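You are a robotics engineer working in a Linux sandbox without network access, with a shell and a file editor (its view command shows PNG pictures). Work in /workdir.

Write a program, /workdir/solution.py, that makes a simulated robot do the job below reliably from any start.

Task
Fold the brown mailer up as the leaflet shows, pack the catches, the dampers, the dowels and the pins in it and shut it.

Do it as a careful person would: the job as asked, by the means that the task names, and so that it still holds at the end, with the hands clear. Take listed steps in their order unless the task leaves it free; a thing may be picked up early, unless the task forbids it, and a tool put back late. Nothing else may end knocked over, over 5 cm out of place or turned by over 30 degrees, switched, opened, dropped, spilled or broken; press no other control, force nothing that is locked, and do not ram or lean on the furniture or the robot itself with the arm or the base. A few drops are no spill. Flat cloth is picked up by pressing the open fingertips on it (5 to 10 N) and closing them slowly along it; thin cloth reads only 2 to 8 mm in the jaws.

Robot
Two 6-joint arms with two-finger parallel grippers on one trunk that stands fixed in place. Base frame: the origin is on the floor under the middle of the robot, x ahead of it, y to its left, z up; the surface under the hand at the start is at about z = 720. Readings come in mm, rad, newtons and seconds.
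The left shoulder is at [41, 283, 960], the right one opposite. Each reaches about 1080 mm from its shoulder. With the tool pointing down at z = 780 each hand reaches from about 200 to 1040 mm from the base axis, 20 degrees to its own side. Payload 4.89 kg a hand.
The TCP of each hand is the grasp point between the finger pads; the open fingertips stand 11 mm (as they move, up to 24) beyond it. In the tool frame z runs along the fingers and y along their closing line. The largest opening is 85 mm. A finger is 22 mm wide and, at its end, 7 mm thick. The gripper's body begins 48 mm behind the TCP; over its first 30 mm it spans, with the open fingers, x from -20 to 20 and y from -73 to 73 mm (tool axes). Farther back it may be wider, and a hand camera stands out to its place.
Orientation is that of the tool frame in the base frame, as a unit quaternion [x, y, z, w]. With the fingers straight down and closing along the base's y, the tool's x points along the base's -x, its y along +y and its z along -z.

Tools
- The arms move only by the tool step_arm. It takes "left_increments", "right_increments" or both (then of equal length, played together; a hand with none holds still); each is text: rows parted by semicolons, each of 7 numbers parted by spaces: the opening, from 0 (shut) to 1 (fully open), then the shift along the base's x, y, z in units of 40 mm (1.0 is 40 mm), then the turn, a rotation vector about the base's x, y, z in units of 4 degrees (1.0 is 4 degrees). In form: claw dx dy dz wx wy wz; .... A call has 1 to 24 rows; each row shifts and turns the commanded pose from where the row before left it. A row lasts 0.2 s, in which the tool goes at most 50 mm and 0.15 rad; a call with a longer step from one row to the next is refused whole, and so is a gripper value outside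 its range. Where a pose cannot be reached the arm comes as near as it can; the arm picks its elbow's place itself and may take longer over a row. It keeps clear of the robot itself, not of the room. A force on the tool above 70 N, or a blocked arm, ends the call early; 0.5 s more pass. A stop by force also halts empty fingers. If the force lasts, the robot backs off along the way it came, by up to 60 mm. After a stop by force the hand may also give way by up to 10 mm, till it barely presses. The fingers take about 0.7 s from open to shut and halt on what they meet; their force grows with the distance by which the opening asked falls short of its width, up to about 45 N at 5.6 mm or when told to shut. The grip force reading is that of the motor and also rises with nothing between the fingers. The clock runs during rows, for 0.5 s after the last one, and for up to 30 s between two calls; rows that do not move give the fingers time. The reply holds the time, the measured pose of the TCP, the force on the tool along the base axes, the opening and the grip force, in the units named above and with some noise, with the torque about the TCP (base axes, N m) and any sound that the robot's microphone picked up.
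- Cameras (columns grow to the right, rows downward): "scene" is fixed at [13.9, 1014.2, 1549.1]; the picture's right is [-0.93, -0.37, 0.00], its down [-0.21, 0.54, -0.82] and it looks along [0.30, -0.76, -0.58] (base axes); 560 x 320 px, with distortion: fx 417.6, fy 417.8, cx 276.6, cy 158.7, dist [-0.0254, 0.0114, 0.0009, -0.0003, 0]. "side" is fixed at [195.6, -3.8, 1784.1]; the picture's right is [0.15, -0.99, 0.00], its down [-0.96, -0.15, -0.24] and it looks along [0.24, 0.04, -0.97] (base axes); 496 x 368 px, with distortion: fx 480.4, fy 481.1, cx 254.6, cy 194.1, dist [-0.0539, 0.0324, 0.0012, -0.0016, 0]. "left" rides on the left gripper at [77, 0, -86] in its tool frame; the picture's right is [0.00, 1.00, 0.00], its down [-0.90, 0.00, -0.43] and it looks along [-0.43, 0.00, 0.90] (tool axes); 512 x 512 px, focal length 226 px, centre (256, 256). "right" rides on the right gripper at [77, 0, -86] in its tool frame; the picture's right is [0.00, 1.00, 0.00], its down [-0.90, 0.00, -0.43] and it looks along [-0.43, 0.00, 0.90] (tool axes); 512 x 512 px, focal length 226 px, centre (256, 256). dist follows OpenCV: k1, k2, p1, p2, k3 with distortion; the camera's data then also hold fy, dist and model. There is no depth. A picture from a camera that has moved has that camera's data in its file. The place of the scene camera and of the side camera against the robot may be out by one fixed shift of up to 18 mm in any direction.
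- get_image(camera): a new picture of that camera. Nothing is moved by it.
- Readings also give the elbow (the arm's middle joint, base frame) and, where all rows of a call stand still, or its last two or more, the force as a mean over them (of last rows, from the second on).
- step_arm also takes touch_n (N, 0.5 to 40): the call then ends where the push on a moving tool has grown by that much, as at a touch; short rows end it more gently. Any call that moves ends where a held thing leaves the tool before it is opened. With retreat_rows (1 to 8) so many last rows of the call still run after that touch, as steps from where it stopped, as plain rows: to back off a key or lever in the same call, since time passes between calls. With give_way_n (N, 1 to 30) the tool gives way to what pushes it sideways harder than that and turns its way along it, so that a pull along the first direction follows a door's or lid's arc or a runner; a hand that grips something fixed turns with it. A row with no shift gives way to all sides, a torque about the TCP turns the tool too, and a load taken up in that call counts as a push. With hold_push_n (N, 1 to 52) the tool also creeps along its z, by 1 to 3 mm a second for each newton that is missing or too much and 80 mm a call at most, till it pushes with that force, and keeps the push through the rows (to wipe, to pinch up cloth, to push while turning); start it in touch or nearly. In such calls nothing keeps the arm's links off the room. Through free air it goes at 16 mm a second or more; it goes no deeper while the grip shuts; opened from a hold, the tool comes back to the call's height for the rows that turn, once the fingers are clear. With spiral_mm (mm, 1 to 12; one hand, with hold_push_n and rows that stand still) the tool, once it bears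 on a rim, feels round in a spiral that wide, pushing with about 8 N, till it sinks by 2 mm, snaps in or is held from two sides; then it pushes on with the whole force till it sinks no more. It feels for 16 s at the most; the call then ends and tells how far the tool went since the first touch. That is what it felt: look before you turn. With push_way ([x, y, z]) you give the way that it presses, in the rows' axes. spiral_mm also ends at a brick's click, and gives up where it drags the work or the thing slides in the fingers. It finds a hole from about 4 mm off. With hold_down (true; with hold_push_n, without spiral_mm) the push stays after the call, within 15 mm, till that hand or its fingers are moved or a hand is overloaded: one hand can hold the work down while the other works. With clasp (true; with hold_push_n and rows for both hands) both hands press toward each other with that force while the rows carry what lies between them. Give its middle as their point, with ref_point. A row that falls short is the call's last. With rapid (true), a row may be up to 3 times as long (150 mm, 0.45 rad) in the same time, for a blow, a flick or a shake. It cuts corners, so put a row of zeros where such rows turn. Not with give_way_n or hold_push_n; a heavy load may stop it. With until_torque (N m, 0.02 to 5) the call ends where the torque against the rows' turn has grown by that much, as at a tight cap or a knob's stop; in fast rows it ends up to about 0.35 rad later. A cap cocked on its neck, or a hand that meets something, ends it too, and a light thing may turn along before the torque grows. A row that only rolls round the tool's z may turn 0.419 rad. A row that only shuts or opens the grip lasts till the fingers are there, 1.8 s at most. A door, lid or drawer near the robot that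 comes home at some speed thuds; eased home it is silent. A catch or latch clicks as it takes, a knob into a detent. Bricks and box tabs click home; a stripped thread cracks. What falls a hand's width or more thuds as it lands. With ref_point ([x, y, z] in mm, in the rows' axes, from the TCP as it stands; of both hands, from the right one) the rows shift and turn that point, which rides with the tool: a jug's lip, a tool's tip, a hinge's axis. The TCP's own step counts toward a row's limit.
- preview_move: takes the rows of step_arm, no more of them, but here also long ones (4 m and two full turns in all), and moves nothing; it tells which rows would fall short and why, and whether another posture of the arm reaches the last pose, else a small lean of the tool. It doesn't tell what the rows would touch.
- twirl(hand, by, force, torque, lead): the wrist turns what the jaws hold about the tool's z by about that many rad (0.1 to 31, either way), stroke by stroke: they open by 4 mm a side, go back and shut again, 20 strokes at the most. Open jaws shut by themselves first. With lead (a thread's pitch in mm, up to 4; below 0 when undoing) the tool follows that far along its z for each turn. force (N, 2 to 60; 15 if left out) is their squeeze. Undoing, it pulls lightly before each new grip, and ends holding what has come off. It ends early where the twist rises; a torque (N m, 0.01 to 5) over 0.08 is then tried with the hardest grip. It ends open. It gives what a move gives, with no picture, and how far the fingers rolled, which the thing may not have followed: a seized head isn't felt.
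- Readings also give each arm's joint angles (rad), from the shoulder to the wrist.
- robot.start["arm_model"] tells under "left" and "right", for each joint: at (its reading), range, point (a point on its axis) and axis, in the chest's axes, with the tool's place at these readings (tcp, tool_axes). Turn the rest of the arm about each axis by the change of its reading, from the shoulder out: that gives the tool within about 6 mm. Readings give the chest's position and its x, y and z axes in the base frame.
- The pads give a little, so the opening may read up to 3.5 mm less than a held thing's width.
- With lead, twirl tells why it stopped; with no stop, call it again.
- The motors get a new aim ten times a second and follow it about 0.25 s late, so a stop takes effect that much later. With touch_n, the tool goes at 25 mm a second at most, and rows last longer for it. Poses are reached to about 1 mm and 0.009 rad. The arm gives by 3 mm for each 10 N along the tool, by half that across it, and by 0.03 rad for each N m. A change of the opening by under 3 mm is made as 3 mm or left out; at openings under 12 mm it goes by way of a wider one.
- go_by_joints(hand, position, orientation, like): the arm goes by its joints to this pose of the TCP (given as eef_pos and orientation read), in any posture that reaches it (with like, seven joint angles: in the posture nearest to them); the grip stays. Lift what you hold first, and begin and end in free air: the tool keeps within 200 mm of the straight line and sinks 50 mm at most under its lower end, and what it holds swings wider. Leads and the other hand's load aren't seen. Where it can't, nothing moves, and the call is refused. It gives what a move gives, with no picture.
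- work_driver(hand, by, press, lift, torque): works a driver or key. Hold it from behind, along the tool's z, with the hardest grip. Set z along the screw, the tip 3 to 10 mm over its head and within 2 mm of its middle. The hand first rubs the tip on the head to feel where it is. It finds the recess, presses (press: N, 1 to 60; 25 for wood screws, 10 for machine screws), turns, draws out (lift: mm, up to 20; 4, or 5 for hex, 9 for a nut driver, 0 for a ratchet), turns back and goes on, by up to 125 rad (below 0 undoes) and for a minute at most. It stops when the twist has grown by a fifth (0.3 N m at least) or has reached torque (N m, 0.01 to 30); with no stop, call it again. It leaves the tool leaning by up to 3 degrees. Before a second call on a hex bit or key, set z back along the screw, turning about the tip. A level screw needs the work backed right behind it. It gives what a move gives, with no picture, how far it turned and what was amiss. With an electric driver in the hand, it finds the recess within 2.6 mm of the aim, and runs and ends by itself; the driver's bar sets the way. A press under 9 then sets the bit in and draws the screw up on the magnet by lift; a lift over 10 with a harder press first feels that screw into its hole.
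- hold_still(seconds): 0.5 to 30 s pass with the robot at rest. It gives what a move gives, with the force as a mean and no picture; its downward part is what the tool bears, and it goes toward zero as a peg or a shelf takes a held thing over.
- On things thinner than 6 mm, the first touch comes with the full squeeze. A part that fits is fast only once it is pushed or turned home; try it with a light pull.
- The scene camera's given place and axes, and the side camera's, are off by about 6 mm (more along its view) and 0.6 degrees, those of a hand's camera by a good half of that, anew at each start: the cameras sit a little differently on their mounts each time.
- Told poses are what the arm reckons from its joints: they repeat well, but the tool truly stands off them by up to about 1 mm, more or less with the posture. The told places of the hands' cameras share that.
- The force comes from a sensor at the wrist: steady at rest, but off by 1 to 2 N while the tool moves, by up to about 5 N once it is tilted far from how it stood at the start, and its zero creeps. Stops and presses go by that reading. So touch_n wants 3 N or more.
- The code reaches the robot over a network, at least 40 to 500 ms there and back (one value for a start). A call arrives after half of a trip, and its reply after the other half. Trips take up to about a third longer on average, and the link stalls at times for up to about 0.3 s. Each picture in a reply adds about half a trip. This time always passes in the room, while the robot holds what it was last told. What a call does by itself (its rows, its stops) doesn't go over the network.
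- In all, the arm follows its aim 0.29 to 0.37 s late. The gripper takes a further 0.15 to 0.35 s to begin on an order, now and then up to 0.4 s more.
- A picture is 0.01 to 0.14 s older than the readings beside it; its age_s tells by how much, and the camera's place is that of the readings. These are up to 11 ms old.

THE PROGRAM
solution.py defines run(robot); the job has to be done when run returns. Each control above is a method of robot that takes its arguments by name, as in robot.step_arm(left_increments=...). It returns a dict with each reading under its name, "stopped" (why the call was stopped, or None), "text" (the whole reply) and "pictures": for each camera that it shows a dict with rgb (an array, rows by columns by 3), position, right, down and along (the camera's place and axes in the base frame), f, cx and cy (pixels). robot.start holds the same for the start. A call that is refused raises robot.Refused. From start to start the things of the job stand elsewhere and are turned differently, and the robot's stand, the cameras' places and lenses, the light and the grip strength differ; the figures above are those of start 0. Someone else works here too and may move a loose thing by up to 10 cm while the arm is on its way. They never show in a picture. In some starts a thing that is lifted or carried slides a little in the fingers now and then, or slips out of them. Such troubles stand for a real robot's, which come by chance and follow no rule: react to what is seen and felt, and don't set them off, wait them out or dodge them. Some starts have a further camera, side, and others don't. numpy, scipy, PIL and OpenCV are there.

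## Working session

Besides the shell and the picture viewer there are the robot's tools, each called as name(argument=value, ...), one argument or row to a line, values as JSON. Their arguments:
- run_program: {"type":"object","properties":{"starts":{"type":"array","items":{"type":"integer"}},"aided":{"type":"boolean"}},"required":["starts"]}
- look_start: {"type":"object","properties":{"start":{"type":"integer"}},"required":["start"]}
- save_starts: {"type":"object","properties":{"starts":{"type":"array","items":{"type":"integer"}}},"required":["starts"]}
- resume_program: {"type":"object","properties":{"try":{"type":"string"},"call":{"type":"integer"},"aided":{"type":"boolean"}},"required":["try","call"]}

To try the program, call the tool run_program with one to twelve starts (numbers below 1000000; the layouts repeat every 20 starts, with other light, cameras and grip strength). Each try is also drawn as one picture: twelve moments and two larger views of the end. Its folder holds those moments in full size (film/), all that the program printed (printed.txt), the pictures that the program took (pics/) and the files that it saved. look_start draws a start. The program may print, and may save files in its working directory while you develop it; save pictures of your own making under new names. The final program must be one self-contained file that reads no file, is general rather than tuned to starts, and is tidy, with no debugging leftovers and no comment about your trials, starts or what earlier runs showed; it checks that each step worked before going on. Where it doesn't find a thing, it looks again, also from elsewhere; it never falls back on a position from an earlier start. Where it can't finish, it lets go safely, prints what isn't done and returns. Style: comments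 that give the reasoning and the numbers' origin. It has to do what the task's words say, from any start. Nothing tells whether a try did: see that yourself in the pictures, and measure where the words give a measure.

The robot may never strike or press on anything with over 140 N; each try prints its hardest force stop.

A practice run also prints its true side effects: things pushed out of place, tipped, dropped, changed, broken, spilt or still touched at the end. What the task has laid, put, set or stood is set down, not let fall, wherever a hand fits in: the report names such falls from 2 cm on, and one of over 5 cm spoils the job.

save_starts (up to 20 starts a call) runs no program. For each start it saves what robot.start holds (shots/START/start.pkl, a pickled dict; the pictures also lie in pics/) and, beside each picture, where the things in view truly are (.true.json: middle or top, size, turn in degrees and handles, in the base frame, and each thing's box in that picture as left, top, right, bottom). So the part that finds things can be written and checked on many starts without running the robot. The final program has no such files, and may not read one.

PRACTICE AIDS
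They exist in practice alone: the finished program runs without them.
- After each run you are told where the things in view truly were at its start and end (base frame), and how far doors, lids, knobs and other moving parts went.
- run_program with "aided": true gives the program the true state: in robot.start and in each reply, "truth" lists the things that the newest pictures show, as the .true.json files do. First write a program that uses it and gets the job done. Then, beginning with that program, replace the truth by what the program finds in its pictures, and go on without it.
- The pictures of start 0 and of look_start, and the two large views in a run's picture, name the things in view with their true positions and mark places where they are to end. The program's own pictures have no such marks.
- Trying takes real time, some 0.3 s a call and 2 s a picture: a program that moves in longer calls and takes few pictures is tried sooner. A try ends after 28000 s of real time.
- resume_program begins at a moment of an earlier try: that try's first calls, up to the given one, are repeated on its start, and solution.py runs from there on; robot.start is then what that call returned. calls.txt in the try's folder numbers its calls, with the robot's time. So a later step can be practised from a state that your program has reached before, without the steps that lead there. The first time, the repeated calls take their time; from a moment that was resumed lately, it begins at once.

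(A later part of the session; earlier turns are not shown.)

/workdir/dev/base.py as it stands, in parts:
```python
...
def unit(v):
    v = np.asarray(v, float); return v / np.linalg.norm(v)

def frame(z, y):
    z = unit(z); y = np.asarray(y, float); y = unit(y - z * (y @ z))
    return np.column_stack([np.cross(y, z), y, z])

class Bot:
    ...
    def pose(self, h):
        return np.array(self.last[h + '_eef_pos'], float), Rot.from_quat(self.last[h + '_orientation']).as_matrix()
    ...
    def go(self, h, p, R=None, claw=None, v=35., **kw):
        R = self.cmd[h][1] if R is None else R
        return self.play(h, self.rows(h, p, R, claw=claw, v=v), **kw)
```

run_program(
  starts=[0],
  aided=true,
)

```text
start 0: the program ran to its end; ended at 18 s after 15 calls; force stops 0; side effects: none; picture: runs/002_start0/film.png
truly, at the start (base frame, mm): brown mailer middle [383.0, 38.0, 721.0], turned -94.0 degrees; catches middle [522.0, 260.0, 729.0], turned -78.0 degrees; brown mailer inside top [387.0, 38.0, 723.0], turned -94.0 degrees; dampers middle [401.0, 349.0, 729.0], turned 17.0 degrees; dowels middle [363.0, -369.0, 729.0], turned 93.0 degrees; pins middle [450.0, -243.0, 729.0], turned 109.0 degrees; brown mailer left lid wing middle [553.0, 133.0, 721.0], turned to 0.0 degrees (shut 90.0, open 0.0); brown mailer left back ear middle [472.0, 150.0, 721.0], turned to 0.0 degrees (shut 90.0, open 0.0); mailer leaflet middle [746.0, -104.0, 853.0], turned -105.0 degrees; brown mailer right lid wing middle [538.0, -81.0, 721.0], turned to 0.0 degrees (shut 90.0, open 0.0); brown mailer left inner wall middle [397.0, 224.0, 721.0], turned to 0.0 degrees (shut 90.0, open 0.0); brown mailer right back ear middle [455.0, -86.0, 721.0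], turned to 0.0 degrees (shut 90.0, open 0.0); brown mailer left wall top middle [395.0, 194.0, 721.0], turned to 0.0 degrees (shut 90.0, open 0.0); brown mailer left outer wall middle [393.0, 164.0, 721.0], turned to -0.0 degrees (shut 90.0, open 0.0); brown mailer lid middle [545.0, 26.0, 721.0], turned to -0.0 degrees (shut 90.0, open 0.0); brown mailer tuck flap middle [621.0, 20.0, 721.0], turned to -0.0 degrees (shut 90.0, open 0.0)
truly, at the end (base frame, mm): brown mailer middle [383.0, 38.0, 721.0], turned -94.0 degrees; catches middle [522.0, 260.0, 729.0], turned -78.0 degrees; brown mailer inside top [387.0, 38.0, 723.0], turned -94.0 degrees; dampers middle [401.0, 349.0, 729.0], turned 17.0 degrees; dowels middle [363.0, -369.0, 729.0], turned 93.0 degrees; pins middle [450.0, -243.0, 729.0], turned 109.0 degrees; mailer leaflet middle [746.0, -104.0, 853.0], turned -105.0 degrees; brown mailer tuck flap middle [621.0, 20.0, 721.0], turned to -0.0 degrees (shut 90.0, open 0.0); brown mailer lid middle [545.0, 26.0, 721.0], turned to -0.0 degrees (shut 90.0, open 0.0); brown mailer left lid wing middle [553.0, 133.0, 721.0], turned to 0.0 degrees (shut 90.0, open 0.0); brown mailer right lid wing middle [538.0, -81.0, 721.0], turned to 0.0 degrees (shut 90.0, open 0.0); brown mailer back wall middle [465.0, 32.0, 721.0], turned to -0.0 degrees (shut 90.0, open 0.0); brown mailer left back ear middle [472.0, 150.0, 721.0], turned to 0.0 degrees (shut 90.0, open 0.0); brown mailer right back ear middle [455.0, -86.0, 721.0], turned to 0.0 degrees (shut 90.0, open 0.0); brown mailer left inner wall middle [397.0, 224.0, 721.0], turned to 0.0 degrees (shut 90.0, open 0.0); brown mailer left outer wall middle [393.0, 164.0, 721.0], turned to -0.0 degrees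 (shut 90.0, open 0.0)
truly, parts that move: brown mailer left lid wing turns from 90 (shut) to 0 (open) degrees: 0 at the start, 0 to 0 on the way, 0 at the end; brown mailer left back ear turns from 90 (shut) to 0 (open) degrees: 0 at the start, 0 to 0 on the way, 0 at the end; brown mailer right lid wing turns from 90 (shut) to 0 (open) degrees: 0 at the start, 0 to 0 on the way, 0 at the end; brown mailer left inner wall turns from 90 (shut) to 0 (open) degrees: 0 at the start, 0 to 0 on the way, 0 at the end; brown mailer right back ear turns from 90 (shut) to 0 (open) degrees: 0 at the start, 0 to 0 on the way, 0 at the end; brown mailer left wall top turns from 90 (shut) to 0 (open) degrees: 0 at the start, 0 to 0 on the way, 0 at the end; brown mailer left outer wall turns from 90 (shut) to 0 (open) degrees: -0 at the start, -0 to -0 on the way, -0 at the end; brown mailer lid turns from 90 (shut) to 0 (open) degrees: -0 at the start, -0 to -0 on the way, -0 at the end
', '__repr__', '__setattr__', '__sizeof__', '__static_attributes__', '__str__', '__subclasshook__', '__weakref__', '_answer', '_n', 'start']
[-0.25881905 -0.96592583  0.        ] [-0.96592583  0.25881905  0.        ]
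t: 2.3
left_eef_pos: [449.4, 400.1, 1049.9]
left_orientation: [0.0, 1.0, -0.002, 0.001]
left_ft_force: [-0.5, 0.0, 0.5]
left_ft_torque: [-0.02, -0.07, -0.01]
left_width: 85.1
left_grasp_force: 0.1
left_joint angles: [-0.302, -0.284, 0.0, 2.051, 1.768, 1.567, -0.302]
left_elbow: [-51.9, 378.0, 1368.1]
right_eef_pos: [529.5, -184.7, 1015.8]
right_orientation: [0.0, 1.0, 0.0, 0.0]
right_ft_force: [-0.3, -0.3, 0.7]
right_ft_torque: [0.05, -0.03, 0.0]
right_width: 85.1
right_grasp_force: 0.1
right_joint angles: [0.208, 0.086, 0.0, 1.812, 1.897, 1.571, 0.206]
right_elbow: [94.0, -406.2, 1383.1]
left joints allow a turn about the tool's z of: [2.618, -3.316]
chest position: [-0.0, 0.3, 960.2]
chest axes: [[1.0, 0.0001, 0.0001], [-0.0001, 1.0, 0.0], [-0.0001, 0.0, 1.0]]
dict_keys(['stopped', 'text', 't', 'left_eef_pos', 'left_orientation', 'left_ft_force', 'left_ft_torque', 'left_width', 'left_grasp_force', 'left_joint angles', 'left_elbow', 'right_eef_pos', 'right_orientation', 'right_ft_force', 'right_ft_torque', 'right_width', 'right_grasp_force', 'right_joint angles', 'right_elbow', "left joints allow a turn about the tool's z of", 'chest position', 'chest axes', 'truth', 'pictures']) dict_keys([])
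[ 580.19368379  -59.57233147 1023.80082948] [580.0, -59.4, 1023.5] None
dict_keys(['stopped', 'text', 'taken', 'truth', 'pictures']) dict_keys(['right'])
[ 713.90352415   39.18612824 1033.46753667] [713.7, 38.7, 1033.5] None
dict_keys(['stopped', 'text', 'taken', 'truth', 'pictures']) dict_keys(['right'])
[ 680.25704828  -86.38422918 1033.46753667] [679.7, -86.2, 1033.3] None
dict_keys(['stopped', 'text', 'taken', 'truth', 'pictures']) dict_keys(['right'])
[ 646.61057242 -211.9545866  1033.46753667] [645.7, -211.5, 1033.3] None
dict_keys(['stopped', 'text', 'taken', 'truth', 'pictures']) dict_keys(['right'])
[ 608.10615126 -201.63735804  964.10642115] [607.8, -201.1, 963.9] None
dict_keys(['stopped', 'text', 'taken', 'truth', 'pictures']) dict_keys(['right'])
[641.75262712 -76.06700062 964.10642115] [640.9, -75.9, 964.5] None
dict_keys(['stopped', 'text', 'taken', 'truth', 'pictures']) dict_keys(['right'])
[675.39910299  49.50335679 964.10642115] [674.8, 49.4, 964.1] None
dict_keys(['stopped', 'text', 'taken', 'truth', 'pictures']) dict_keys(['right'])
```

```bash
cd /workdir; ls -R runs/002_start0 | head -70; cat runs/002_start0/calls.txt | cut -c1-200 | head -20; head -c 1500 runs/002_start0/printed.txt; python3 -c "
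import cv2,glob,numpy as np
fs=sorted(glob.glob('runs/002_start0/pics/*right.png'));print(fs)
ims=[cv2.imread(f)[::-1,::-1] for f in fs[-7:]]
cv2.imwrite('/tmp/a.png',cv2.resize(ims[0],None,fx=2.5,fy=2.5,interpolation=cv2.INTER_CUBIC))
cv2.imwrite('/tmp/b.png',np.vstack([np.hstack(ims[1:4]),np.hstack(ims[4:7][::-1])]))
"
```

```text
runs/002_start0:
calls.txt
film
film.png
pics
printed.txt
solution.py

runs/002_start0/film:
00_0s.png
01_0s.png
02_5s.png
03_5s.png
04_5s.png
05_11s.png
06_11s.png
07_17s.png
08_17s.png
09_17s.png
10_18s.png
11_18s.png

runs/002_start0/pics:
000_left.json
000_left.png
000_right.json
000_right.png
000_scene.json
000_scene.png
000_side.json
000_side.png
003_right.json
003_right.png
006_right.json
006_right.png
008_right.json
008_right.png
011_right.json
011_right.png
013_right.json
013_right.png
015_right.json
015_right.png
018_right.json
018_right.png
1 2.3 s step_arm
2 5.0 s step_arm
3 5.2 s get_image
4 7.2 s step_arm
5 7.4 s get_image
6 9.2 s step_arm
7 9.5 s get_image
8 11.3 s step_arm
9 11.5 s get_image
10 13.1 s step_arm
11 13.3 s get_image
12 15.2 s step_arm
13 15.4 s get_image
14 17.2 s step_arm
15 17.5 s get_image
['Refused', '__class__', '__delattr__', '__dict__', '__dir__', '__doc__', '__eq__', '__firstlineno__', '__format__', '__ge__', '__getattr__', '__getattribute__', '__getstate__', '__gt__', '__hash__', '__init__', '__init_subclass__', '__le__', '__lt__', '__module__', '__ne__', '__new__', '__reduce__', '__reduce_ex__', '__repr__', '__setattr__', '__sizeof__', '__static_attributes__', '__str__', '__subclasshook__', '__weakref__', '_answer', '_n', 'start']
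[-0.25881905 -0.96592583  0.        ] [-0.96592583  0.25881905  0.        ]
t: 2.3
left_eef_pos: [449.4, 400.1, 1049.9]
left_orientation: [0.0, 1.0, -0.002, 0.001]
left_ft_force: [-0.5, 0.0, 0.5]
left_ft_torque: [-0.02, -0.07, -0.01]
left_width: 85.1
left_grasp_force: 0.1
left_joint angles: [-0.302, -0.284, 0.0, 2.051, 1.768, 1.567, -0.302]
left_elbow: [-51.9, 378.0, 1368.1]
right_eef_pos: [529.5, -184.7, 1015.8]
right_orientation: [0.0, 1.0, 0.0, 0.0]
right_ft_force: [-0.3, -0.3, 0.7]
right_ft_torque: [0.05, -0.03, 0.0]
right_width: 85.1
right_grasp_force: 0.1
right_joint angles: [0.208, 0.086, 0.0, 1.812, 1.897, 1.571, 0.206]
right_elbow: [94.0, -406.2, 1383.1]
left joints allow a turn about the tool's z of: [2.618, -3.316]
chest position: [-0.0, 0.3, 960.2]
chest axes: [[1.0, 0.0001, 0.0001], [-0.0001, 1.0, 0.0], [-0.0001, 0.0, 1.0]]
dict_keys(['stopped', 'text', 't', 'left_eef_pos', 'left_orientation', 'left_ft_force', 'left_ft_torque', 'left_width', 'left_grasp_force', 'left_joint angles', 'left_elbow', 'right_eef_pos', 'r['runs/002_start0/pics/000_right.png', 'runs/002_start0/pics/003_right.png', 'runs/002_start0/pics/006_right.png', 'runs/002_start0/pics/008_right.png', 'runs/002_start0/pics/011_right.png', 'runs/002_start0/pics/013_right.png', 'runs/002_start0/pics/015_right.png', 'runs/002_start0/pics/018_right.png']
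```

View /tmp/b.png

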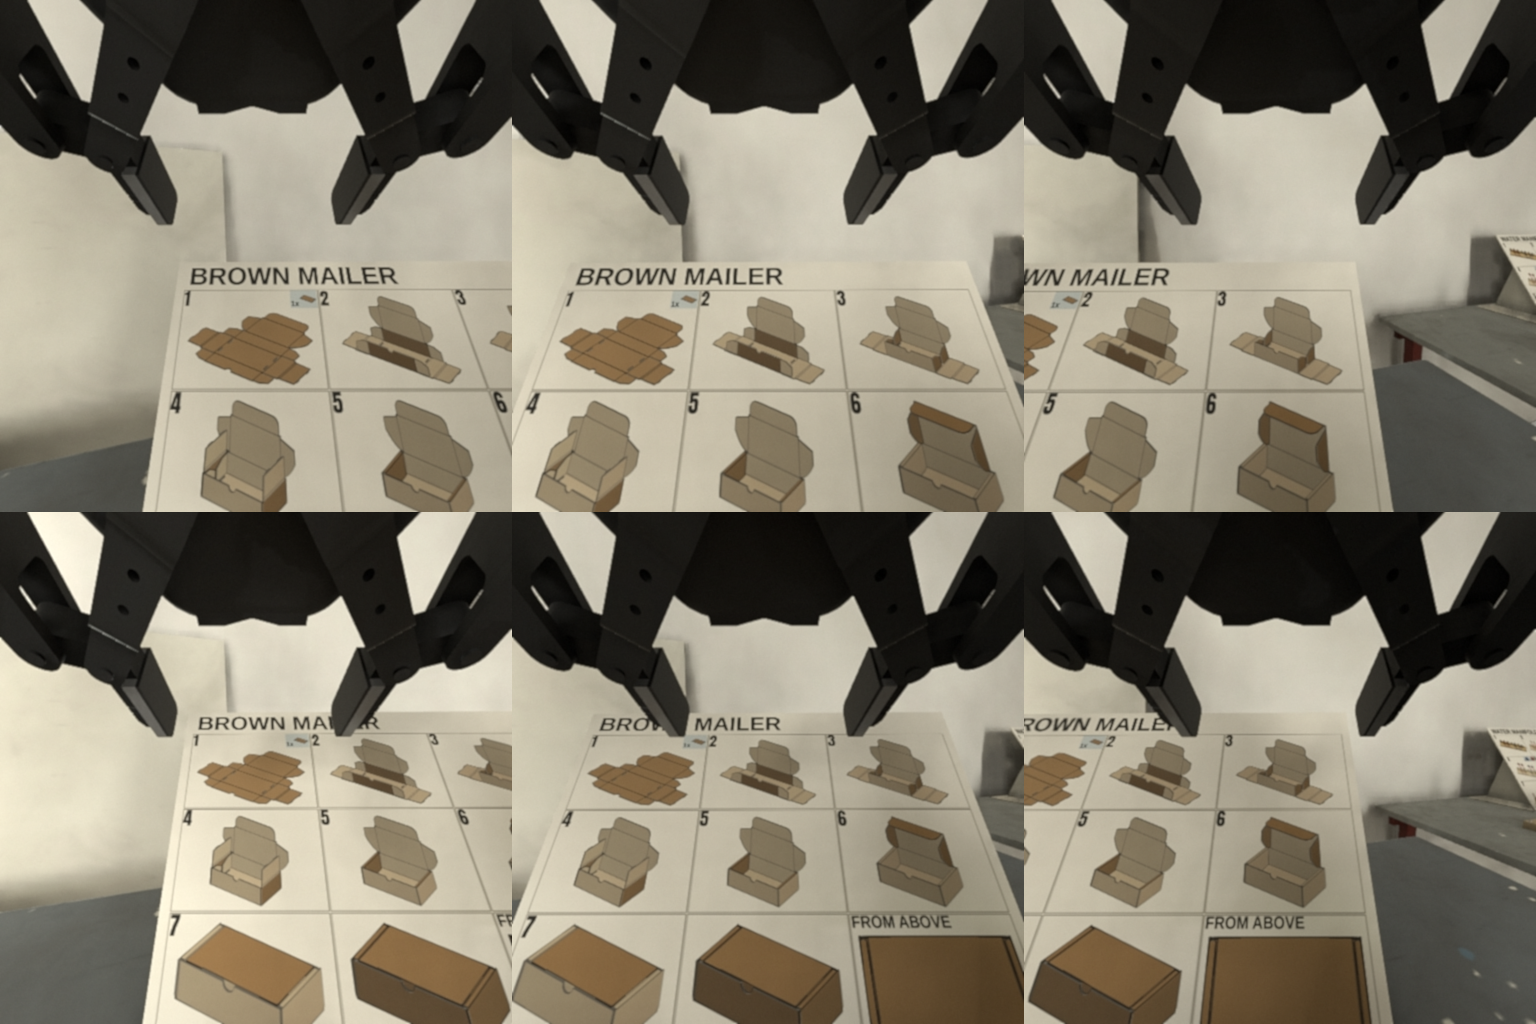

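```bash
cd /workdir; python3 - <<'EOF'
import json,numpy as np,collections
D=collections.defaultdict(lambda: collections.defaultdict(list))
for s in range(20):
    T={}
    for c in ['side','scene','left','right']:
        for t in json.load(open(f'/workdir/shots/{s}/pics/000_{c}.true.json'))['things']: T[t['name']]=t
    m=T['brown mailer']; a=np.radians(m['yaw']); R=np.array([[np.cos(a),-np.sin(a),0],[np.sin(a),np.cos(a),0],[0,0,1]])
    c=np.array(m['centre']); c[2]=720
    for n,t in T.items():
        if n.startswith('brown mailer '):
            for k in ['centre','pivot','top']:
                if k in t: D[n][k].append((np.array(t[k])-c)@R)
            if 'handles' in t: D[n]['h'].append((np.array(t['handles'][0])-c)@R)
            if 'axis' in t: D[n]['axis'].append((np.array(t['axis']))@R)
            if 'shut_open' in t: D[n]['so'].append(t['shut_open'])
for n in sorted(D):
    print(n,{k:(np.round(np.mean(v,0),1).tolist()) for k,v in D[n].items()},len(list(D[n].values())[0]))
EOF
cat > dev/e2.py <<'EOF'
Ct = np.column_stack([[0, 1, 0], [-0.902, 0, -0.431], [-0.431, 0, 0.902]])
def run(robot):
    b = Bot(robot)
    c = np.array([383., 38, 720]); a = math.radians(-94)
    B = Rot.from_rotvec([0,0,a]).as_matrix()
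    b.go('right', [450, -400, 1050])
    def shot(cam, along, right):
        along=unit(B@along); right=unit(B@right)
        Rc = np.column_stack([right, np.cross(along, right), along])
        R = Rc @ Ct.T; R = frame(R[:, 2], R[:, 1])
        p = c+B@cam - R @ np.array([77, 0, -86.])
        r = b.go('left', p, R)
        print(p, r['left_eef_pos'], r['stopped'])
        robot.get_image(camera='left')
    al=np.array([0,0.35,-1.]); rt=np.array([-1.,0,0])
    shot(np.array([0,60,330.]),np.array([0,0.1,-1.]),rt)
    for x,y in [(-150,0),(0,0),(150,0),(100,110),(-100,110),(-80,190),(0,-50)]:
        shot(np.array([x,y,160.]),al,rt)
EOF
cat dev/base.py dev/e2.py > solution.py
```

```text
brown mailer back wall {'centre': [0.2, 81.8, 1.0], 'pivot': [0.0, 54.0, 1.0], 'axis': [1.0, -0.0, 0.0], 'so': [90.0, 0.0]} 10
brown mailer front wall {'centre': [-0.4, -81.2, 1.0], 'pivot': [-0.1, -54.0, 1.0], 'axis': [-1.0, 0.0, 0.0], 'so': [90.0, 0.0]} 6
brown mailer inside {'top': [-0.0, 3.9, 3.0]} 20
brown mailer left back ear {'centre': [-118.4, 80.4, 1.0], 'pivot': [-94.9, 82.3, 1.0], 'h': [-136.8, 76.5, 1.0], 'axis': [0.0, 1.0, 0.0], 'so': [90.0, 0.0]} 14
brown mailer left front ear {'centre': [-119.0, -79.7, 1.0], 'pivot': [-95.1, -82.1, 1.0], 'h': [-137.4, -75.7, 1.0], 'axis': [0.0, 1.0, 0.0], 'so': [90.0, 0.0]} 7
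brown mailer left inner wall {'centre': [-187.3, 0.4, 1.0], 'pivot': [-160.2, 0.4, 1.0], 'h': [-206.5, 0.6, 1.0], 'axis': [0.0, 1.0, 0.0], 'so': [90.0, 0.0]} 11
brown mailer left lid wing {'centre': [-106.9, 162.5, 1.0], 'pivot': [-87.0, 159.9, 1.0], 'h': [-125.0, 173.6, 1.0], 'axis': [0.0, 1.0, 0.0], 'so': [90.0, 0.0]} 16
brown mailer left outer wall {'centre': [-126.0, 0.6, 1.0], 'pivot': [-98.4, 0.4, 1.0], 'axis': [0.0, 1.0, 0.0], 'so': [90.0, 0.0]} 9
brown mailer left wall top {'centre': [-156.9, 0.4, 1.0], 'pivot': [-153.5, 0.6, 1.0], 'axis': [0.0, 1.0, 0.0], 'so': [90.0, 0.0]} 10
brown mailer lid {'centre': [0.3, 161.5, 1.0], 'pivot': [0.3, 109.1, 1.0], 'axis': [1.0, -0.0, 0.0], 'so': [90.0, 0.0]} 13
brown mailer right back ear {'centre': [118.6, 80.2, 1.0], 'pivot': [95.0, 82.3, 1.0], 'h': [136.9, 76.2, 1.0], 'axis': [-0.0, -1.0, 0.0], 'so': [90.0, 0.0]} 17
brown mailer right front ear {'centre': [118.2, -80.2, 1.0], 'pivot': [94.7, -82.1, 1.0], 'h': [136.8, -76.2, 1.0], 'axis': [-0.0, -1.0, 0.0], 'so': [90.0, 0.0]} 12
brown mailer right inner wall {'centre': [187.2, -0.2, 1.0], 'pivot': [159.9, -0.2, 1.0], 'h': [206.4, -0.1, 1.0], 'axis': [-0.0, -1.0, 0.0], 'so': [90.0, 0.0]} 16
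brown mailer right lid wing {'centre': [107.1, 162.4, 1.0], 'pivot': [86.9, 159.9, 1.0], 'h': [124.9, 173.6, 1.0], 'axis': [0.0, -1.0, 0.0], 'so': [90.0, 0.0]} 13
brown mailer right outer wall {'centre': [126.1, 0.1, 1.0], 'pivot': [98.2, 0.0, 1.0], 'axis': [-0.0, -1.0, 0.0], 'so': [90.0, 0.0]} 14
brown mailer right wall top {'centre': [156.7, 0.1, 1.0], 'pivot': [153.4, -0.2, 1.0], 'axis': [-0.0, -1.0, 0.0], 'so': [90.0, 0.0]} 15
brown mailer tuck flap {'centre': [0.3, 237.8, 1.0], 'pivot': [0.5, 213.6, 1.0], 'h': [0.6, 253.9, 1.0], 'axis': [1.0, -0.0, 0.0], 'so': [90.0, 0.0]} 10
```

run_program(
  starts=[0],
)

```text
start 0: the program ran to its end; ended at 21 s after 17 calls; force stops 0; side effects: none; picture: runs/003_start0/film.png
truly, at the start (base frame, mm): brown mailer middle [383.0, 38.0, 721.0], turned -94.0 degrees; catches middle [522.0, 260.0, 729.0], turned -78.0 degrees; brown mailer inside top [387.0, 38.0, 723.0], turned -94.0 degrees; dampers middle [401.0, 349.0, 729.0], turned 17.0 degrees; dowels middle [363.0, -369.0, 729.0], turned 93.0 degrees; pins middle [450.0, -243.0, 729.0], turned 109.0 degrees; brown mailer left lid wing middle [553.0, 133.0, 721.0], turned to 0.0 degrees (shut 90.0, open 0.0); brown mailer left back ear middle [472.0, 150.0, 721.0], turned to 0.0 degrees (shut 90.0, open 0.0); mailer leaflet middle [746.0, -104.0, 853.0], turned -105.0 degrees; brown mailer right lid wing middle [538.0, -81.0, 721.0], turned to 0.0 degrees (shut 90.0, open 0.0); brown mailer left inner wall middle [397.0, 224.0, 721.0], turned to 0.0 degrees (shut 90.0, open 0.0); brown mailer right back ear middle [455.0, -86.0, 721.0], turned to 0.0 degrees (shut 90.0, open 0.0); brown mailer left wall top middle [395.0, 194.0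, 721.0], turned to 0.0 degrees (shut 90.0, open 0.0); brown mailer left outer wall middle [393.0, 164.0, 721.0], turned to -0.0 degrees (shut 90.0, open 0.0); brown mailer lid middle [545.0, 26.0, 721.0], turned to -0.0 degrees (shut 90.0, open 0.0); brown mailer tuck flap middle [621.0, 20.0, 721.0], turned to -0.0 degrees (shut 90.0, open 0.0)
truly, at the end (base frame, mm): brown mailer middle [383.0, 38.0, 721.0], turned -94.0 degrees; catches middle [522.0, 260.0, 729.0], turned -78.0 degrees; brown mailer inside top [387.0, 38.0, 723.0], turned -94.0 degrees; dampers middle [401.0, 349.0, 729.0], turned 17.0 degrees; dowels middle [363.0, -369.0, 729.0], turned 93.0 degrees; pins middle [450.0, -243.0, 729.0], turned 109.0 degrees; brown mailer back wall middle [465.0, 32.0, 721.0], turned to -0.0 degrees (shut 90.0, open 0.0); brown mailer front wall middle [302.0, 44.0, 721.0], turned to 0.0 degrees (shut 90.0, open 0.0); brown mailer left outer wall middle [393.0, 164.0, 721.0], turned to -0.0 degrees (shut 90.0, open 0.0); brown mailer right outer wall middle [374.0, -88.0, 721.0], turned to -0.0 degrees (shut 90.0, open 0.0); brown mailer left back ear middle [472.0, 150.0, 721.0], turned to 0.0 degrees (shut 90.0, open 0.0); brown mailer right back ear middle [455.0, -86.0, 721.0], turned to 0.0 degrees (shut 90.0, open 0.0); brown mailer lid middle [545.0, 26.0, 721.0], turned to -0.0 degrees (shut 90.0, open 0.0); brown mailer left front ear middle [312.0, 162.0, 721.0], turned to -0.0 degrees (shut 90.0, open 0.0); brown mailer right front ear middle [295.0, -75.0, 721.0], turned to -0.0 degrees (shut 90.0, open 0.0); brown mailer left wall top middle [395.0, 194.0, 721.0], turned to 0.0 degrees (shut 90.0, open 0.0)
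truly, parts that move: brown mailer left lid wing turns from 90 (shut) to 0 (open) degrees: 0 at the start, 0 to 0 on the way, 0 at the end; brown mailer left back ear turns from 90 (shut) to 0 (open) degrees: 0 at the start, 0 to 0 on the way, 0 at the end; brown mailer right lid wing turns from 90 (shut) to 0 (open) degrees: 0 at the start, 0 to 0 on the way, 0 at the end; brown mailer left inner wall turns from 90 (shut) to 0 (open) degrees: 0 at the start, 0 to 0 on the way, 0 at the end; brown mailer right back ear turns from 90 (shut) to 0 (open) degrees: 0 at the start, 0 to 0 on the way, 0 at the end; brown mailer left wall top turns from 90 (shut) to 0 (open) degrees: 0 at the start, 0 to 0 on the way, 0 at the end; brown mailer left outer wall turns from 90 (shut) to 0 (open) degrees: -0 at the start, -0 to -0 on the way, -0 at the end; brown mailer lid turns from 90 (shut) to 0 (open) degrees: -0 at the start, -0 to -0 on the way, -0 at the end
[486.01039389  30.79681156 942.97941787] [486.0, 30.7, 942.3] None
[460.4801235  182.94834669 786.12877302] [460.6, 183.4, 786.4] None
[450.01665244  33.31373915 786.12877302] [449.7, 33.1, 786.3] None
[ 439.55318137 -116.32086839  786.12877302] [439.7, -116.7, 786.3] None
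[552.77305059 -74.11587799 786.12877302] [552.9, -74.0, 786.3] None
[566.72434534 125.39693206 786.12877302] [566.3, 126.1, 786.6] None
[645.13433988  99.86513316 786.12877302] [644.9, 100.6, 786.1] None
[400.13844992  36.80156284 786.12877302] [400.3, 37.9, 786.1] None
```

```bash
cd /workdir; cat > dev/ortho.py <<'EOF'
import cv2,json,glob,numpy as np,sys
def load(f):
    d=json.load(open(f.replace('.png','.json'))); d={k:(np.array(v) if isinstance(v,list) else v) for k,v in d.items()}
    d['rgb']=cv2.imread(f)[:,:,::-1].copy(); return d
def project(c,P):
    d=P-c['position']; z=d@c['along']; x=d@c['right']/z; y=d@c['down']/z
    if 'dist' in c:
        k1,k2,p1,p2,k3=c['dist']; r=x*x+y*y; g=1+k1*r+k2*r*r+k3*r**3
        x,y=x*g+2*p1*x*y+p2*(r+2*x*x), y*g+p1*(r+2*y*y)+2*p2*x*y
    return np.stack([c['f']*x+c['cx'],c.get('fy',c['f'])*y+c['cy']],-1),z
def ortho(c,o,a,x0,x1,y0,y1,s,z=723):
    X,Y=np.meshgrid(np.arange(x0,x1,1/s),np.arange(y1,y0,-1/s))
    P=np.stack([o[0]+np.cos(a)*X-np.sin(a)*Y,o[1]+np.sin(a)*X+np.cos(a)*Y,X*0+z],-1)
    uv,zz=project(c,P); uv[zz<1]=-5
    return cv2.remap(c['rgb'],(uv[...,0]-.5).astype('f4'),(uv[...,1]-.5).astype('f4'),cv2.INTER_CUBIC)
def grid(im,x0,x1,y0,y1,s,step=20):
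    for x in range(int(np.ceil(x0/step))*step,int(x1),step):
        cv2.line(im,(int((x-x0)*s),0),(int((x-x0)*s),8),(255,255,0),1); cv2.putText(im,str(x),(int((x-x0)*s)-10,22),0,.35,(255,255,0),1)
        for y in range(int(np.ceil(y0/step))*step,int(y1),step): cv2.circle(im,(int((x-x0)*s),int((y1-y)*s)),1,(0,255,255),-1)
    for y in range(int(np.ceil(y0/step))*step,int(y1),step):
        cv2.putText(im,str(y),(2,int((y1-y)*s)+4),0,.35,(255,255,0),1)
    return im
EOF
python3 - <<'EOF'
import sys; sys.path.insert(0,'dev')
from ortho import *
fs=sorted(glob.glob('runs/003_start0/pics/*left.png'))[1:]
c=load(fs[0])
im=ortho(c,[383,38],np.radians(-94),-240,240,-130,290,2.5)
cv2.imwrite('/tmp/a.png',grid(im,-240,240,-130,290,2.5)[:,:,::-1])
cv2.imwrite('/tmp/b.png',np.vstack([np.hstack([cv2.imread(f)[::-1,::-1] for f in fs[1:4]]),np.hstack([cv2.imread(f)[::-1,::-1] for f in fs[5:8]])]))
EOF
```

```text
(no output)
```

View /tmp/a.png

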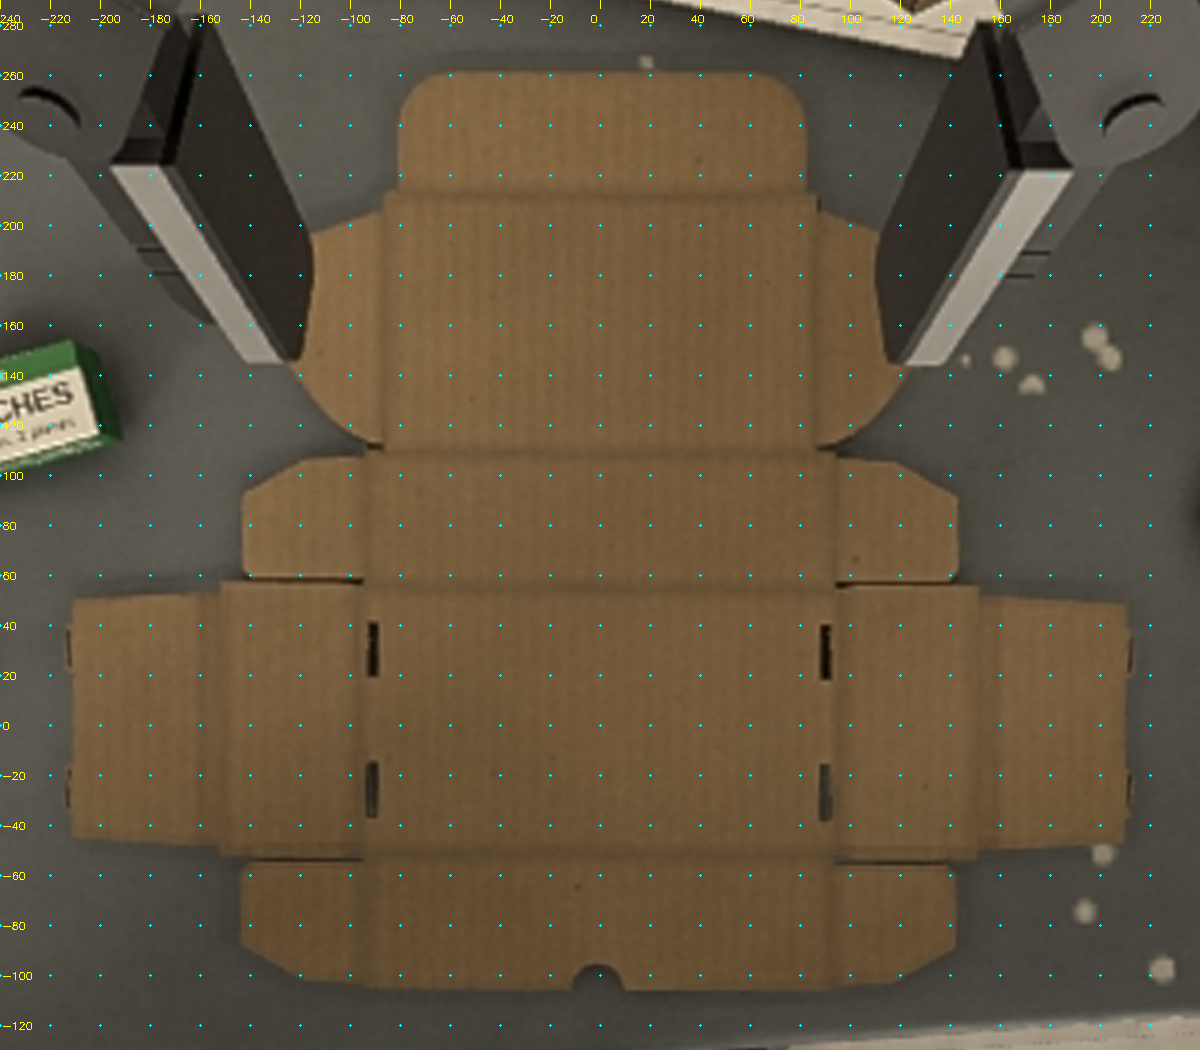

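View /tmp/b.png

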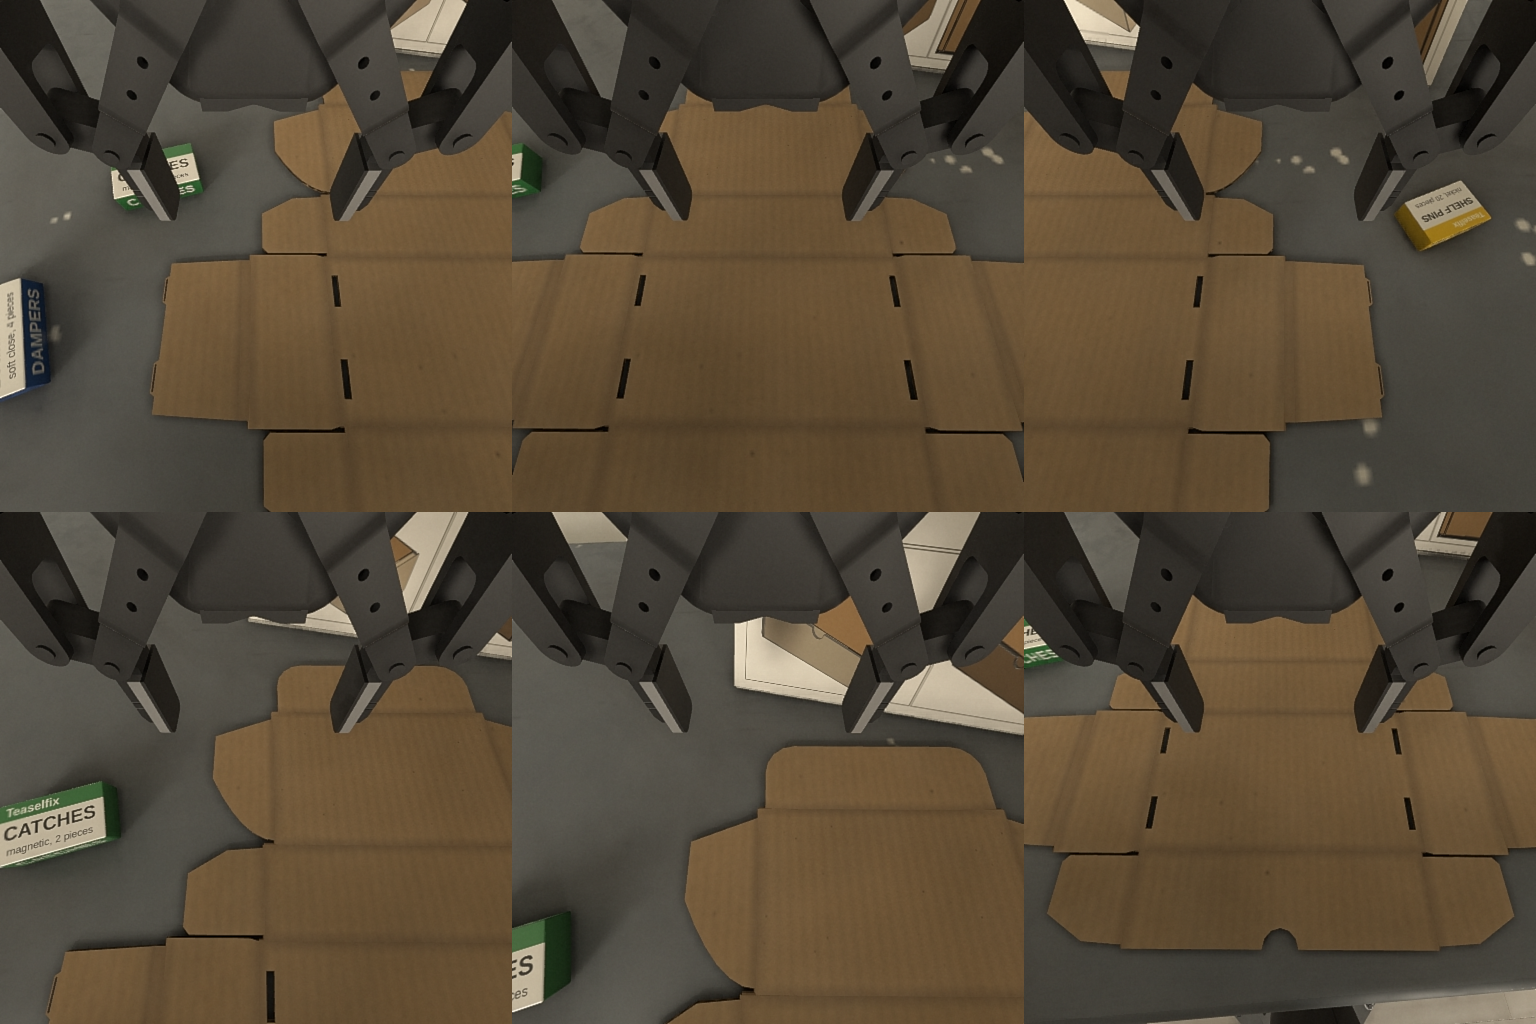

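```bash
cd /workdir
cat >> dev/base.py <<'EOF'

def truth(r):
    t = r['truth']
    t = t['things'] if isinstance(t, dict) else t
    return {x['name'].replace('brown mailer ', ''): x for x in t}
def show(r, tag=''):
    T = truth(r)
    s = ' '.join('%s=%.0f' % (''.join(w[0] for w in n.split()).upper(), t['now']) for n, t in sorted(T.items()) if 'now' in t)
    m = T.get('brown mailer')
    print(tag, s, (m['centre'], m['yaw'], m['tilt']) if m else None)
EOF
cat > dev/e3.py <<'EOF'
def run(robot):
    b = Bot(robot)
    m = truth(robot.start)['brown mailer']
    c = np.array(m['centre']); c[2] = 720; B = Rot.from_rotvec([0, 0, math.radians(m['yaw'])]).as_matrix()
    def tip(h, p, z, y, L=24, **kw):
        R = frame(B @ np.array(z, float), B @ np.array(y, float))
        r = b.go(h, c + B @ np.array(p, float) - R[:, 2] * L, R, **kw)
        q, Rq = b.pose(h)
        print(h, np.round(p, 1), np.round(B.T @ (q + Rq[:, 2] * L - c), 1), 'F', np.round(B.T @ r[h + '_ft_force'], 1), r[h + '_width'], r['t'])
        return r
    zl = [0.35, 0, -1]
    tip('left', [-40, 0, 60], zl, [0, -1, 0], claw=0)
    tip('right', [222, 0, 60], [0, 0, -1], [-1, 0, 0], claw=0)
    tip('left', [-40, 0, 12], zl, [0, -1, 0])
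    r = tip('left', [-40, 0, -5], zl, [0, -1, 0], touch_n=10); print(r['text'])
    tip('right', [224, 0, 8], [0, 0, -1], [-1, 0, 0])
    r = tip('right', [224, 0, -5], [0, 0, -1], [-1, 0, 0], touch_n=3); print(r['text'])
    show(robot.get_image(camera='right'))
    for x in [224, 221, 220, 219, 218, 217]:
        tip('right', [x, 0, 0.5], [0, 0, -1], [-1, 0, 0])
    show(robot.get_image(camera='side'))
    for a in [3, 6, 10, 15, 20, 30]:
        t = math.radians(a)
        r = tip('right', [98 + 7 + 112 * math.cos(t), 0, 0.5 + 112 * math.sin(t)], [0, 0, -1], [-1, 0, 0])
        show(r, 'a=%d' % a)
    show(robot.get_image(camera='side'))
    show(robot.get_image(camera='left'))
    tip('right', [240, 0, 60], [0, 0, -1], [-1, 0, 0])
    show(robot.get_image(camera='side'))
EOF
cat dev/base.py dev/e3.py > solution.py
```

```text
(no output)
```

run_program(
  starts=[1],
  aided=true,
)

```text
start 1: the program ran to its end; ended at 26 s after 24 calls; force stops 1, the hardest at 70 N; side effects: wr box is still touched; picture: runs/004_start1/film.png
truly, at the start (base frame, mm): brown mailer middle [507.0, -3.0, 721.0], turned -88.0 degrees; catches middle [620.0, 397.0, 729.0], turned 134.0 degrees; brown mailer inside top [511.0, -3.0, 723.0], turned -88.0 degrees; dampers middle [739.0, 194.0, 729.0], turned -147.0 degrees; dowels middle [759.0, -211.0, 729.0], turned 106.0 degrees; pins middle [666.0, -372.0, 729.0], turned 55.0 degrees; brown mailer right inner wall middle [512.0, -190.0, 721.0], turned to 0.0 degrees (shut 90.0, open 0.0); brown mailer right back ear middle [591.0, -119.0, 721.0], turned to 0.0 degrees (shut 90.0, open 0.0); brown mailer right wall top middle [512.0, -159.0, 721.0], turned to 0.0 degrees (shut 90.0, open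 0.0); brown mailer right lid wing middle [672.0, -105.0, 721.0], turned to 0.0 degrees (shut 90.0, open 0.0); brown mailer right outer wall middle [511.0, -129.0, 721.0], turned to -0.0 degrees (shut 90.0, open 0.0); brown mailer right front ear middle [430.0, -123.0, 721.0], turned to -0.0 degrees (shut 90.0, open 0.0); brown mailer back wall middle [589.0, 0.0, 721.0], turned to -0.0 degrees (shut 90.0, open 0.0); brown mailer left inner wall middle [501.0, 184.0, 721.0], turned to 0.0 degrees (shut 90.0, open 0.0); brown mailer lid middle [668.0, 2.0, 721.0], turned to -0.0 degrees (shut 90.0, open 0.0); brown mailer left back ear middle [584.0, 118.0, 721.0], turned to 0.0 degrees (shut 90.0, open 0.0)
truly, at the end (base frame, mm): brown mailer middle [508.0, 0.0, 721.0], turned -88.0 degrees; catches middle [620.0, 397.0, 729.0], turned 134.0 degrees; brown mailer inside top [512.0, 0.0, 723.0], turned -88.0 degrees; dampers middle [739.0, 194.0, 729.0], turned -147.0 degrees; dowels middle [759.0, -211.0, 729.0], turned 106.0 degrees; pins middle [666.0, -372.0, 729.0], turned 55.0 degrees; brown mailer left outer wall middle [504.0, 126.0, 722.0], turned to 0.0 degrees (shut 90.0, open 0.0); brown mailer front wall middle [427.0, -2.0, 722.0], turned to 0.0 degrees (shut 90.0, open 0.0); brown mailer back wall middle [590.0, 2.0, 721.0], turned to -0.0 degrees (shut 90.0, open 0.0); brown mailer right inner wall middle [513.0, -187.0, 722.0], turned to -0.0 degrees (shut 90.0, open 0.0); brown mailer left front ear middle [425.0, 116.0, 722.0], turned to 0.0 degrees (shut 90.0, open 0.0); brown mailer left back ear middle [585.0, 121.0, 722.0], turned to 0.0 degrees (shut 90.0, open 0.0); brown mailer left wall top middle [504.0, 157.0, 722.0], turned to -0.0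 degrees (shut 90.0, open 0.0); brown mailer right wall top middle [512.0, -157.0, 722.0], turned to -0.0 degrees (shut 90.0, open 0.0); brown mailer right outer wall middle [511.0, -126.0, 722.0], turned to 0.1 degrees (shut 90.0, open 0.0); brown mailer left inner wall middle [503.0, 187.0, 722.0], turned to -0.0 degrees (shut 90.0, open 0.0)
truly, parts that move: brown mailer right inner wall turns from 90 (shut) to 0 (open) degrees: 0 at the start, 0 to 0 on the way, -0 at the end; brown mailer right back ear turns from 90 (shut) to 0 (open) degrees: 0 at the start, 0 to 0 on the way, 0 at the end; brown mailer right wall top turns from 90 (shut) to 0 (open) degrees: 0 at the start, 0 to 0 on the way, -0 at the end; brown mailer right lid wing turns from 90 (shut) to 0 (open) degrees: 0 at the start, 0 to 0 on the way, 0 at the end; brown mailer right outer wall turns from 90 (shut) to 0 (open) degrees: -0 at the start, -0 to 0.1 on the way, 0.1 at the end; brown mailer right front ear turns from 90 (shut) to 0 (open) degrees: -0 at the start, -0 to -0 on the way, -0 at the end; brown mailer back wall turns from 90 (shut) to 0 (open) degrees: -0 at the start, -0 to -0 on the way, -0 at the end; brown mailer left inner wall turns from 90 (shut) to 0 (open) degrees: 0 at the start, 0 to 0 on the way, -0 at the end
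485, 0.0, 2.189, 2.67, 1.567, 0.091]
right_elbow: [256.1, -388.0, 1336.0]
right joints allow a turn about the tool's z of: [2.967, -3.142]
chest position: [0.2, -0.1, 960.1]
chest axes: [[1.0, 0.0, -0.0001], [0.0, 1.0, 0.0], [0.0001, 0.0, 1.0]]
stops so far: 1, the hardest at 70 N
stopped in row 1 (right hand): the force on the tool passed its limit at 70 N (the readings are from after the stop); the commanded pose is now the measured one
 BW=-0 FW=0 LBE=0 LFE=0 LOW=0 LWT=-0 RBE=0 RIW=-0 ROW=0 RWT=-0 ([507.0, -3.0, 721.0], -88.0, 0)
right [224.    0.    0.5] [223.8   0.8   0. ] F [ 0.3 -0.   0.2] 0.0 12.2
right [221.    0.    0.5] [2.211e+02 1.000e-01 0.000e+00] F [ 0.   0.4 -0.2] 0.0 13.2
right [220.    0.    0.5] [219.8   0.3   0. ] F [ 0.2 -0.3 -0.5] 0.0 14.3
right [219.    0.    0.5] [218.6   0.5   0.3] F [0.4 0.2 0. ] 0.0 15.4
right [218.    0.    0.5] [2.186e+02 4.000e-01 2.000e-01] F [ 0.3  0.5 -0.4] 0.0 16.4
right [217.    0.    0.5] [217.1   0.4   0.3] F [ 0.6  0.3 -0.1] 0.0 17.4
 BW=-0 FW=0 LBE=0 LFE=0 LOW=0 LWT=-0 RBE=0 RIW=-0 ROW=0 RWT=0 ([508.0, 0.0, 721.0], -88.0, 0)
right [216.8   0.    6.4] [217.    0.4   5.9] F [-0.  -0.1 -0.7] 0.0 18.8
a=3 BW=-0 FW=0 LBE=0 LFE=0 LOW=0 LWT=-0 RBE=0 RIW=-0 ROW=0 RWT=0 ([508.0, 0.0, 721.0], -88.0, 0)
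right [216.4   0.   12.2] [216.6   0.5  12.4] F [ 0.1  0.3 -0.2] 0.0 19.8
a=6 BW=-0 FW=0 LBE=0 LFE=0 LOW=0 LWT=-0 RBE=0 RIW=-0 ROW=0 RWT=0 ([508.0, 0.0, 721.0], -88.0, 0)
right [215.3   0.   19.9] [215.3   0.4  19.4] F [-0.3  0.2 -0.2] 0.0 20.8
a=10 BW=-0 FW=0 LBE=0 LFE=0 LOW=0 LWT=-0 RBE=0 RIW=-0 ROW=0 RWT=0 ([508.0, 0.0, 721.0], -88.0, 0)
right [213.2   0.   29.5] [ 2.133e+02 -2.000e-01  2.900e+01] F [ 0.5  0.3 -0.3] 0.0 21.8
a=15 BW=-0 FW=0 LBE=0 LFE=0 LOW=0 LWT=-0 RBE=0 RIW=-0 ROW=0 RWT=-0 ([508.0, 0.0, 721.0], -88.0, 0)
right [210.2   0.   38.8] [210.2   0.   38.3] F [ 0.2 -0.  -0.6] 0.0 22.8
a=20 BW=-0 FW=0 LBE=0 LFE=0 LOW=0 LWT=-0 RBE=0 RIW=-0 ROW=0 RWT=-0 ([508.0, 0.0, 721.0], -88.0, 0)
right [202.    0.   56.5] [202.2   0.8  56.3] F [-0.4  0.1 -0.2] 0.0 23.9
a=30 BW=-0 FW=0 LBE=0 LFE=0 LOW=0 LWT=-0 RBE=0 RIW=-0 ROW=0 RWT=-0 ([508.0, 0.0, 721.0], -88.0, 0)
 BW=-0 FW=0 LBE=0 LFE=0 LOW=0 LWT=-0 RBE=0 RIW=-0 ROW=0 RWT=-0 ([508.0, 0.0, 721.0], -88.0, 0)
 BW=-0 FW=0 LBE=0 LFE=0 LOW=0 LWT=-0 RBE=0 RIW=-0 ROW=0 RWT=-0 ([508.0, 0.0, 721.0], -88.0, 0)
right [240   0  60] [240.3   1.2  60.1] F [-0.8 -0.4 -0.2] 0.0 25.7
 BW=-0 FW=0 LBE=0 LFE=0 LIW=-0 LOW=0 LWT=-0 RIW=-0 ROW=0 RWT=-0 ([508.0, 0.0, 721.0], -88.0, 0)
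```

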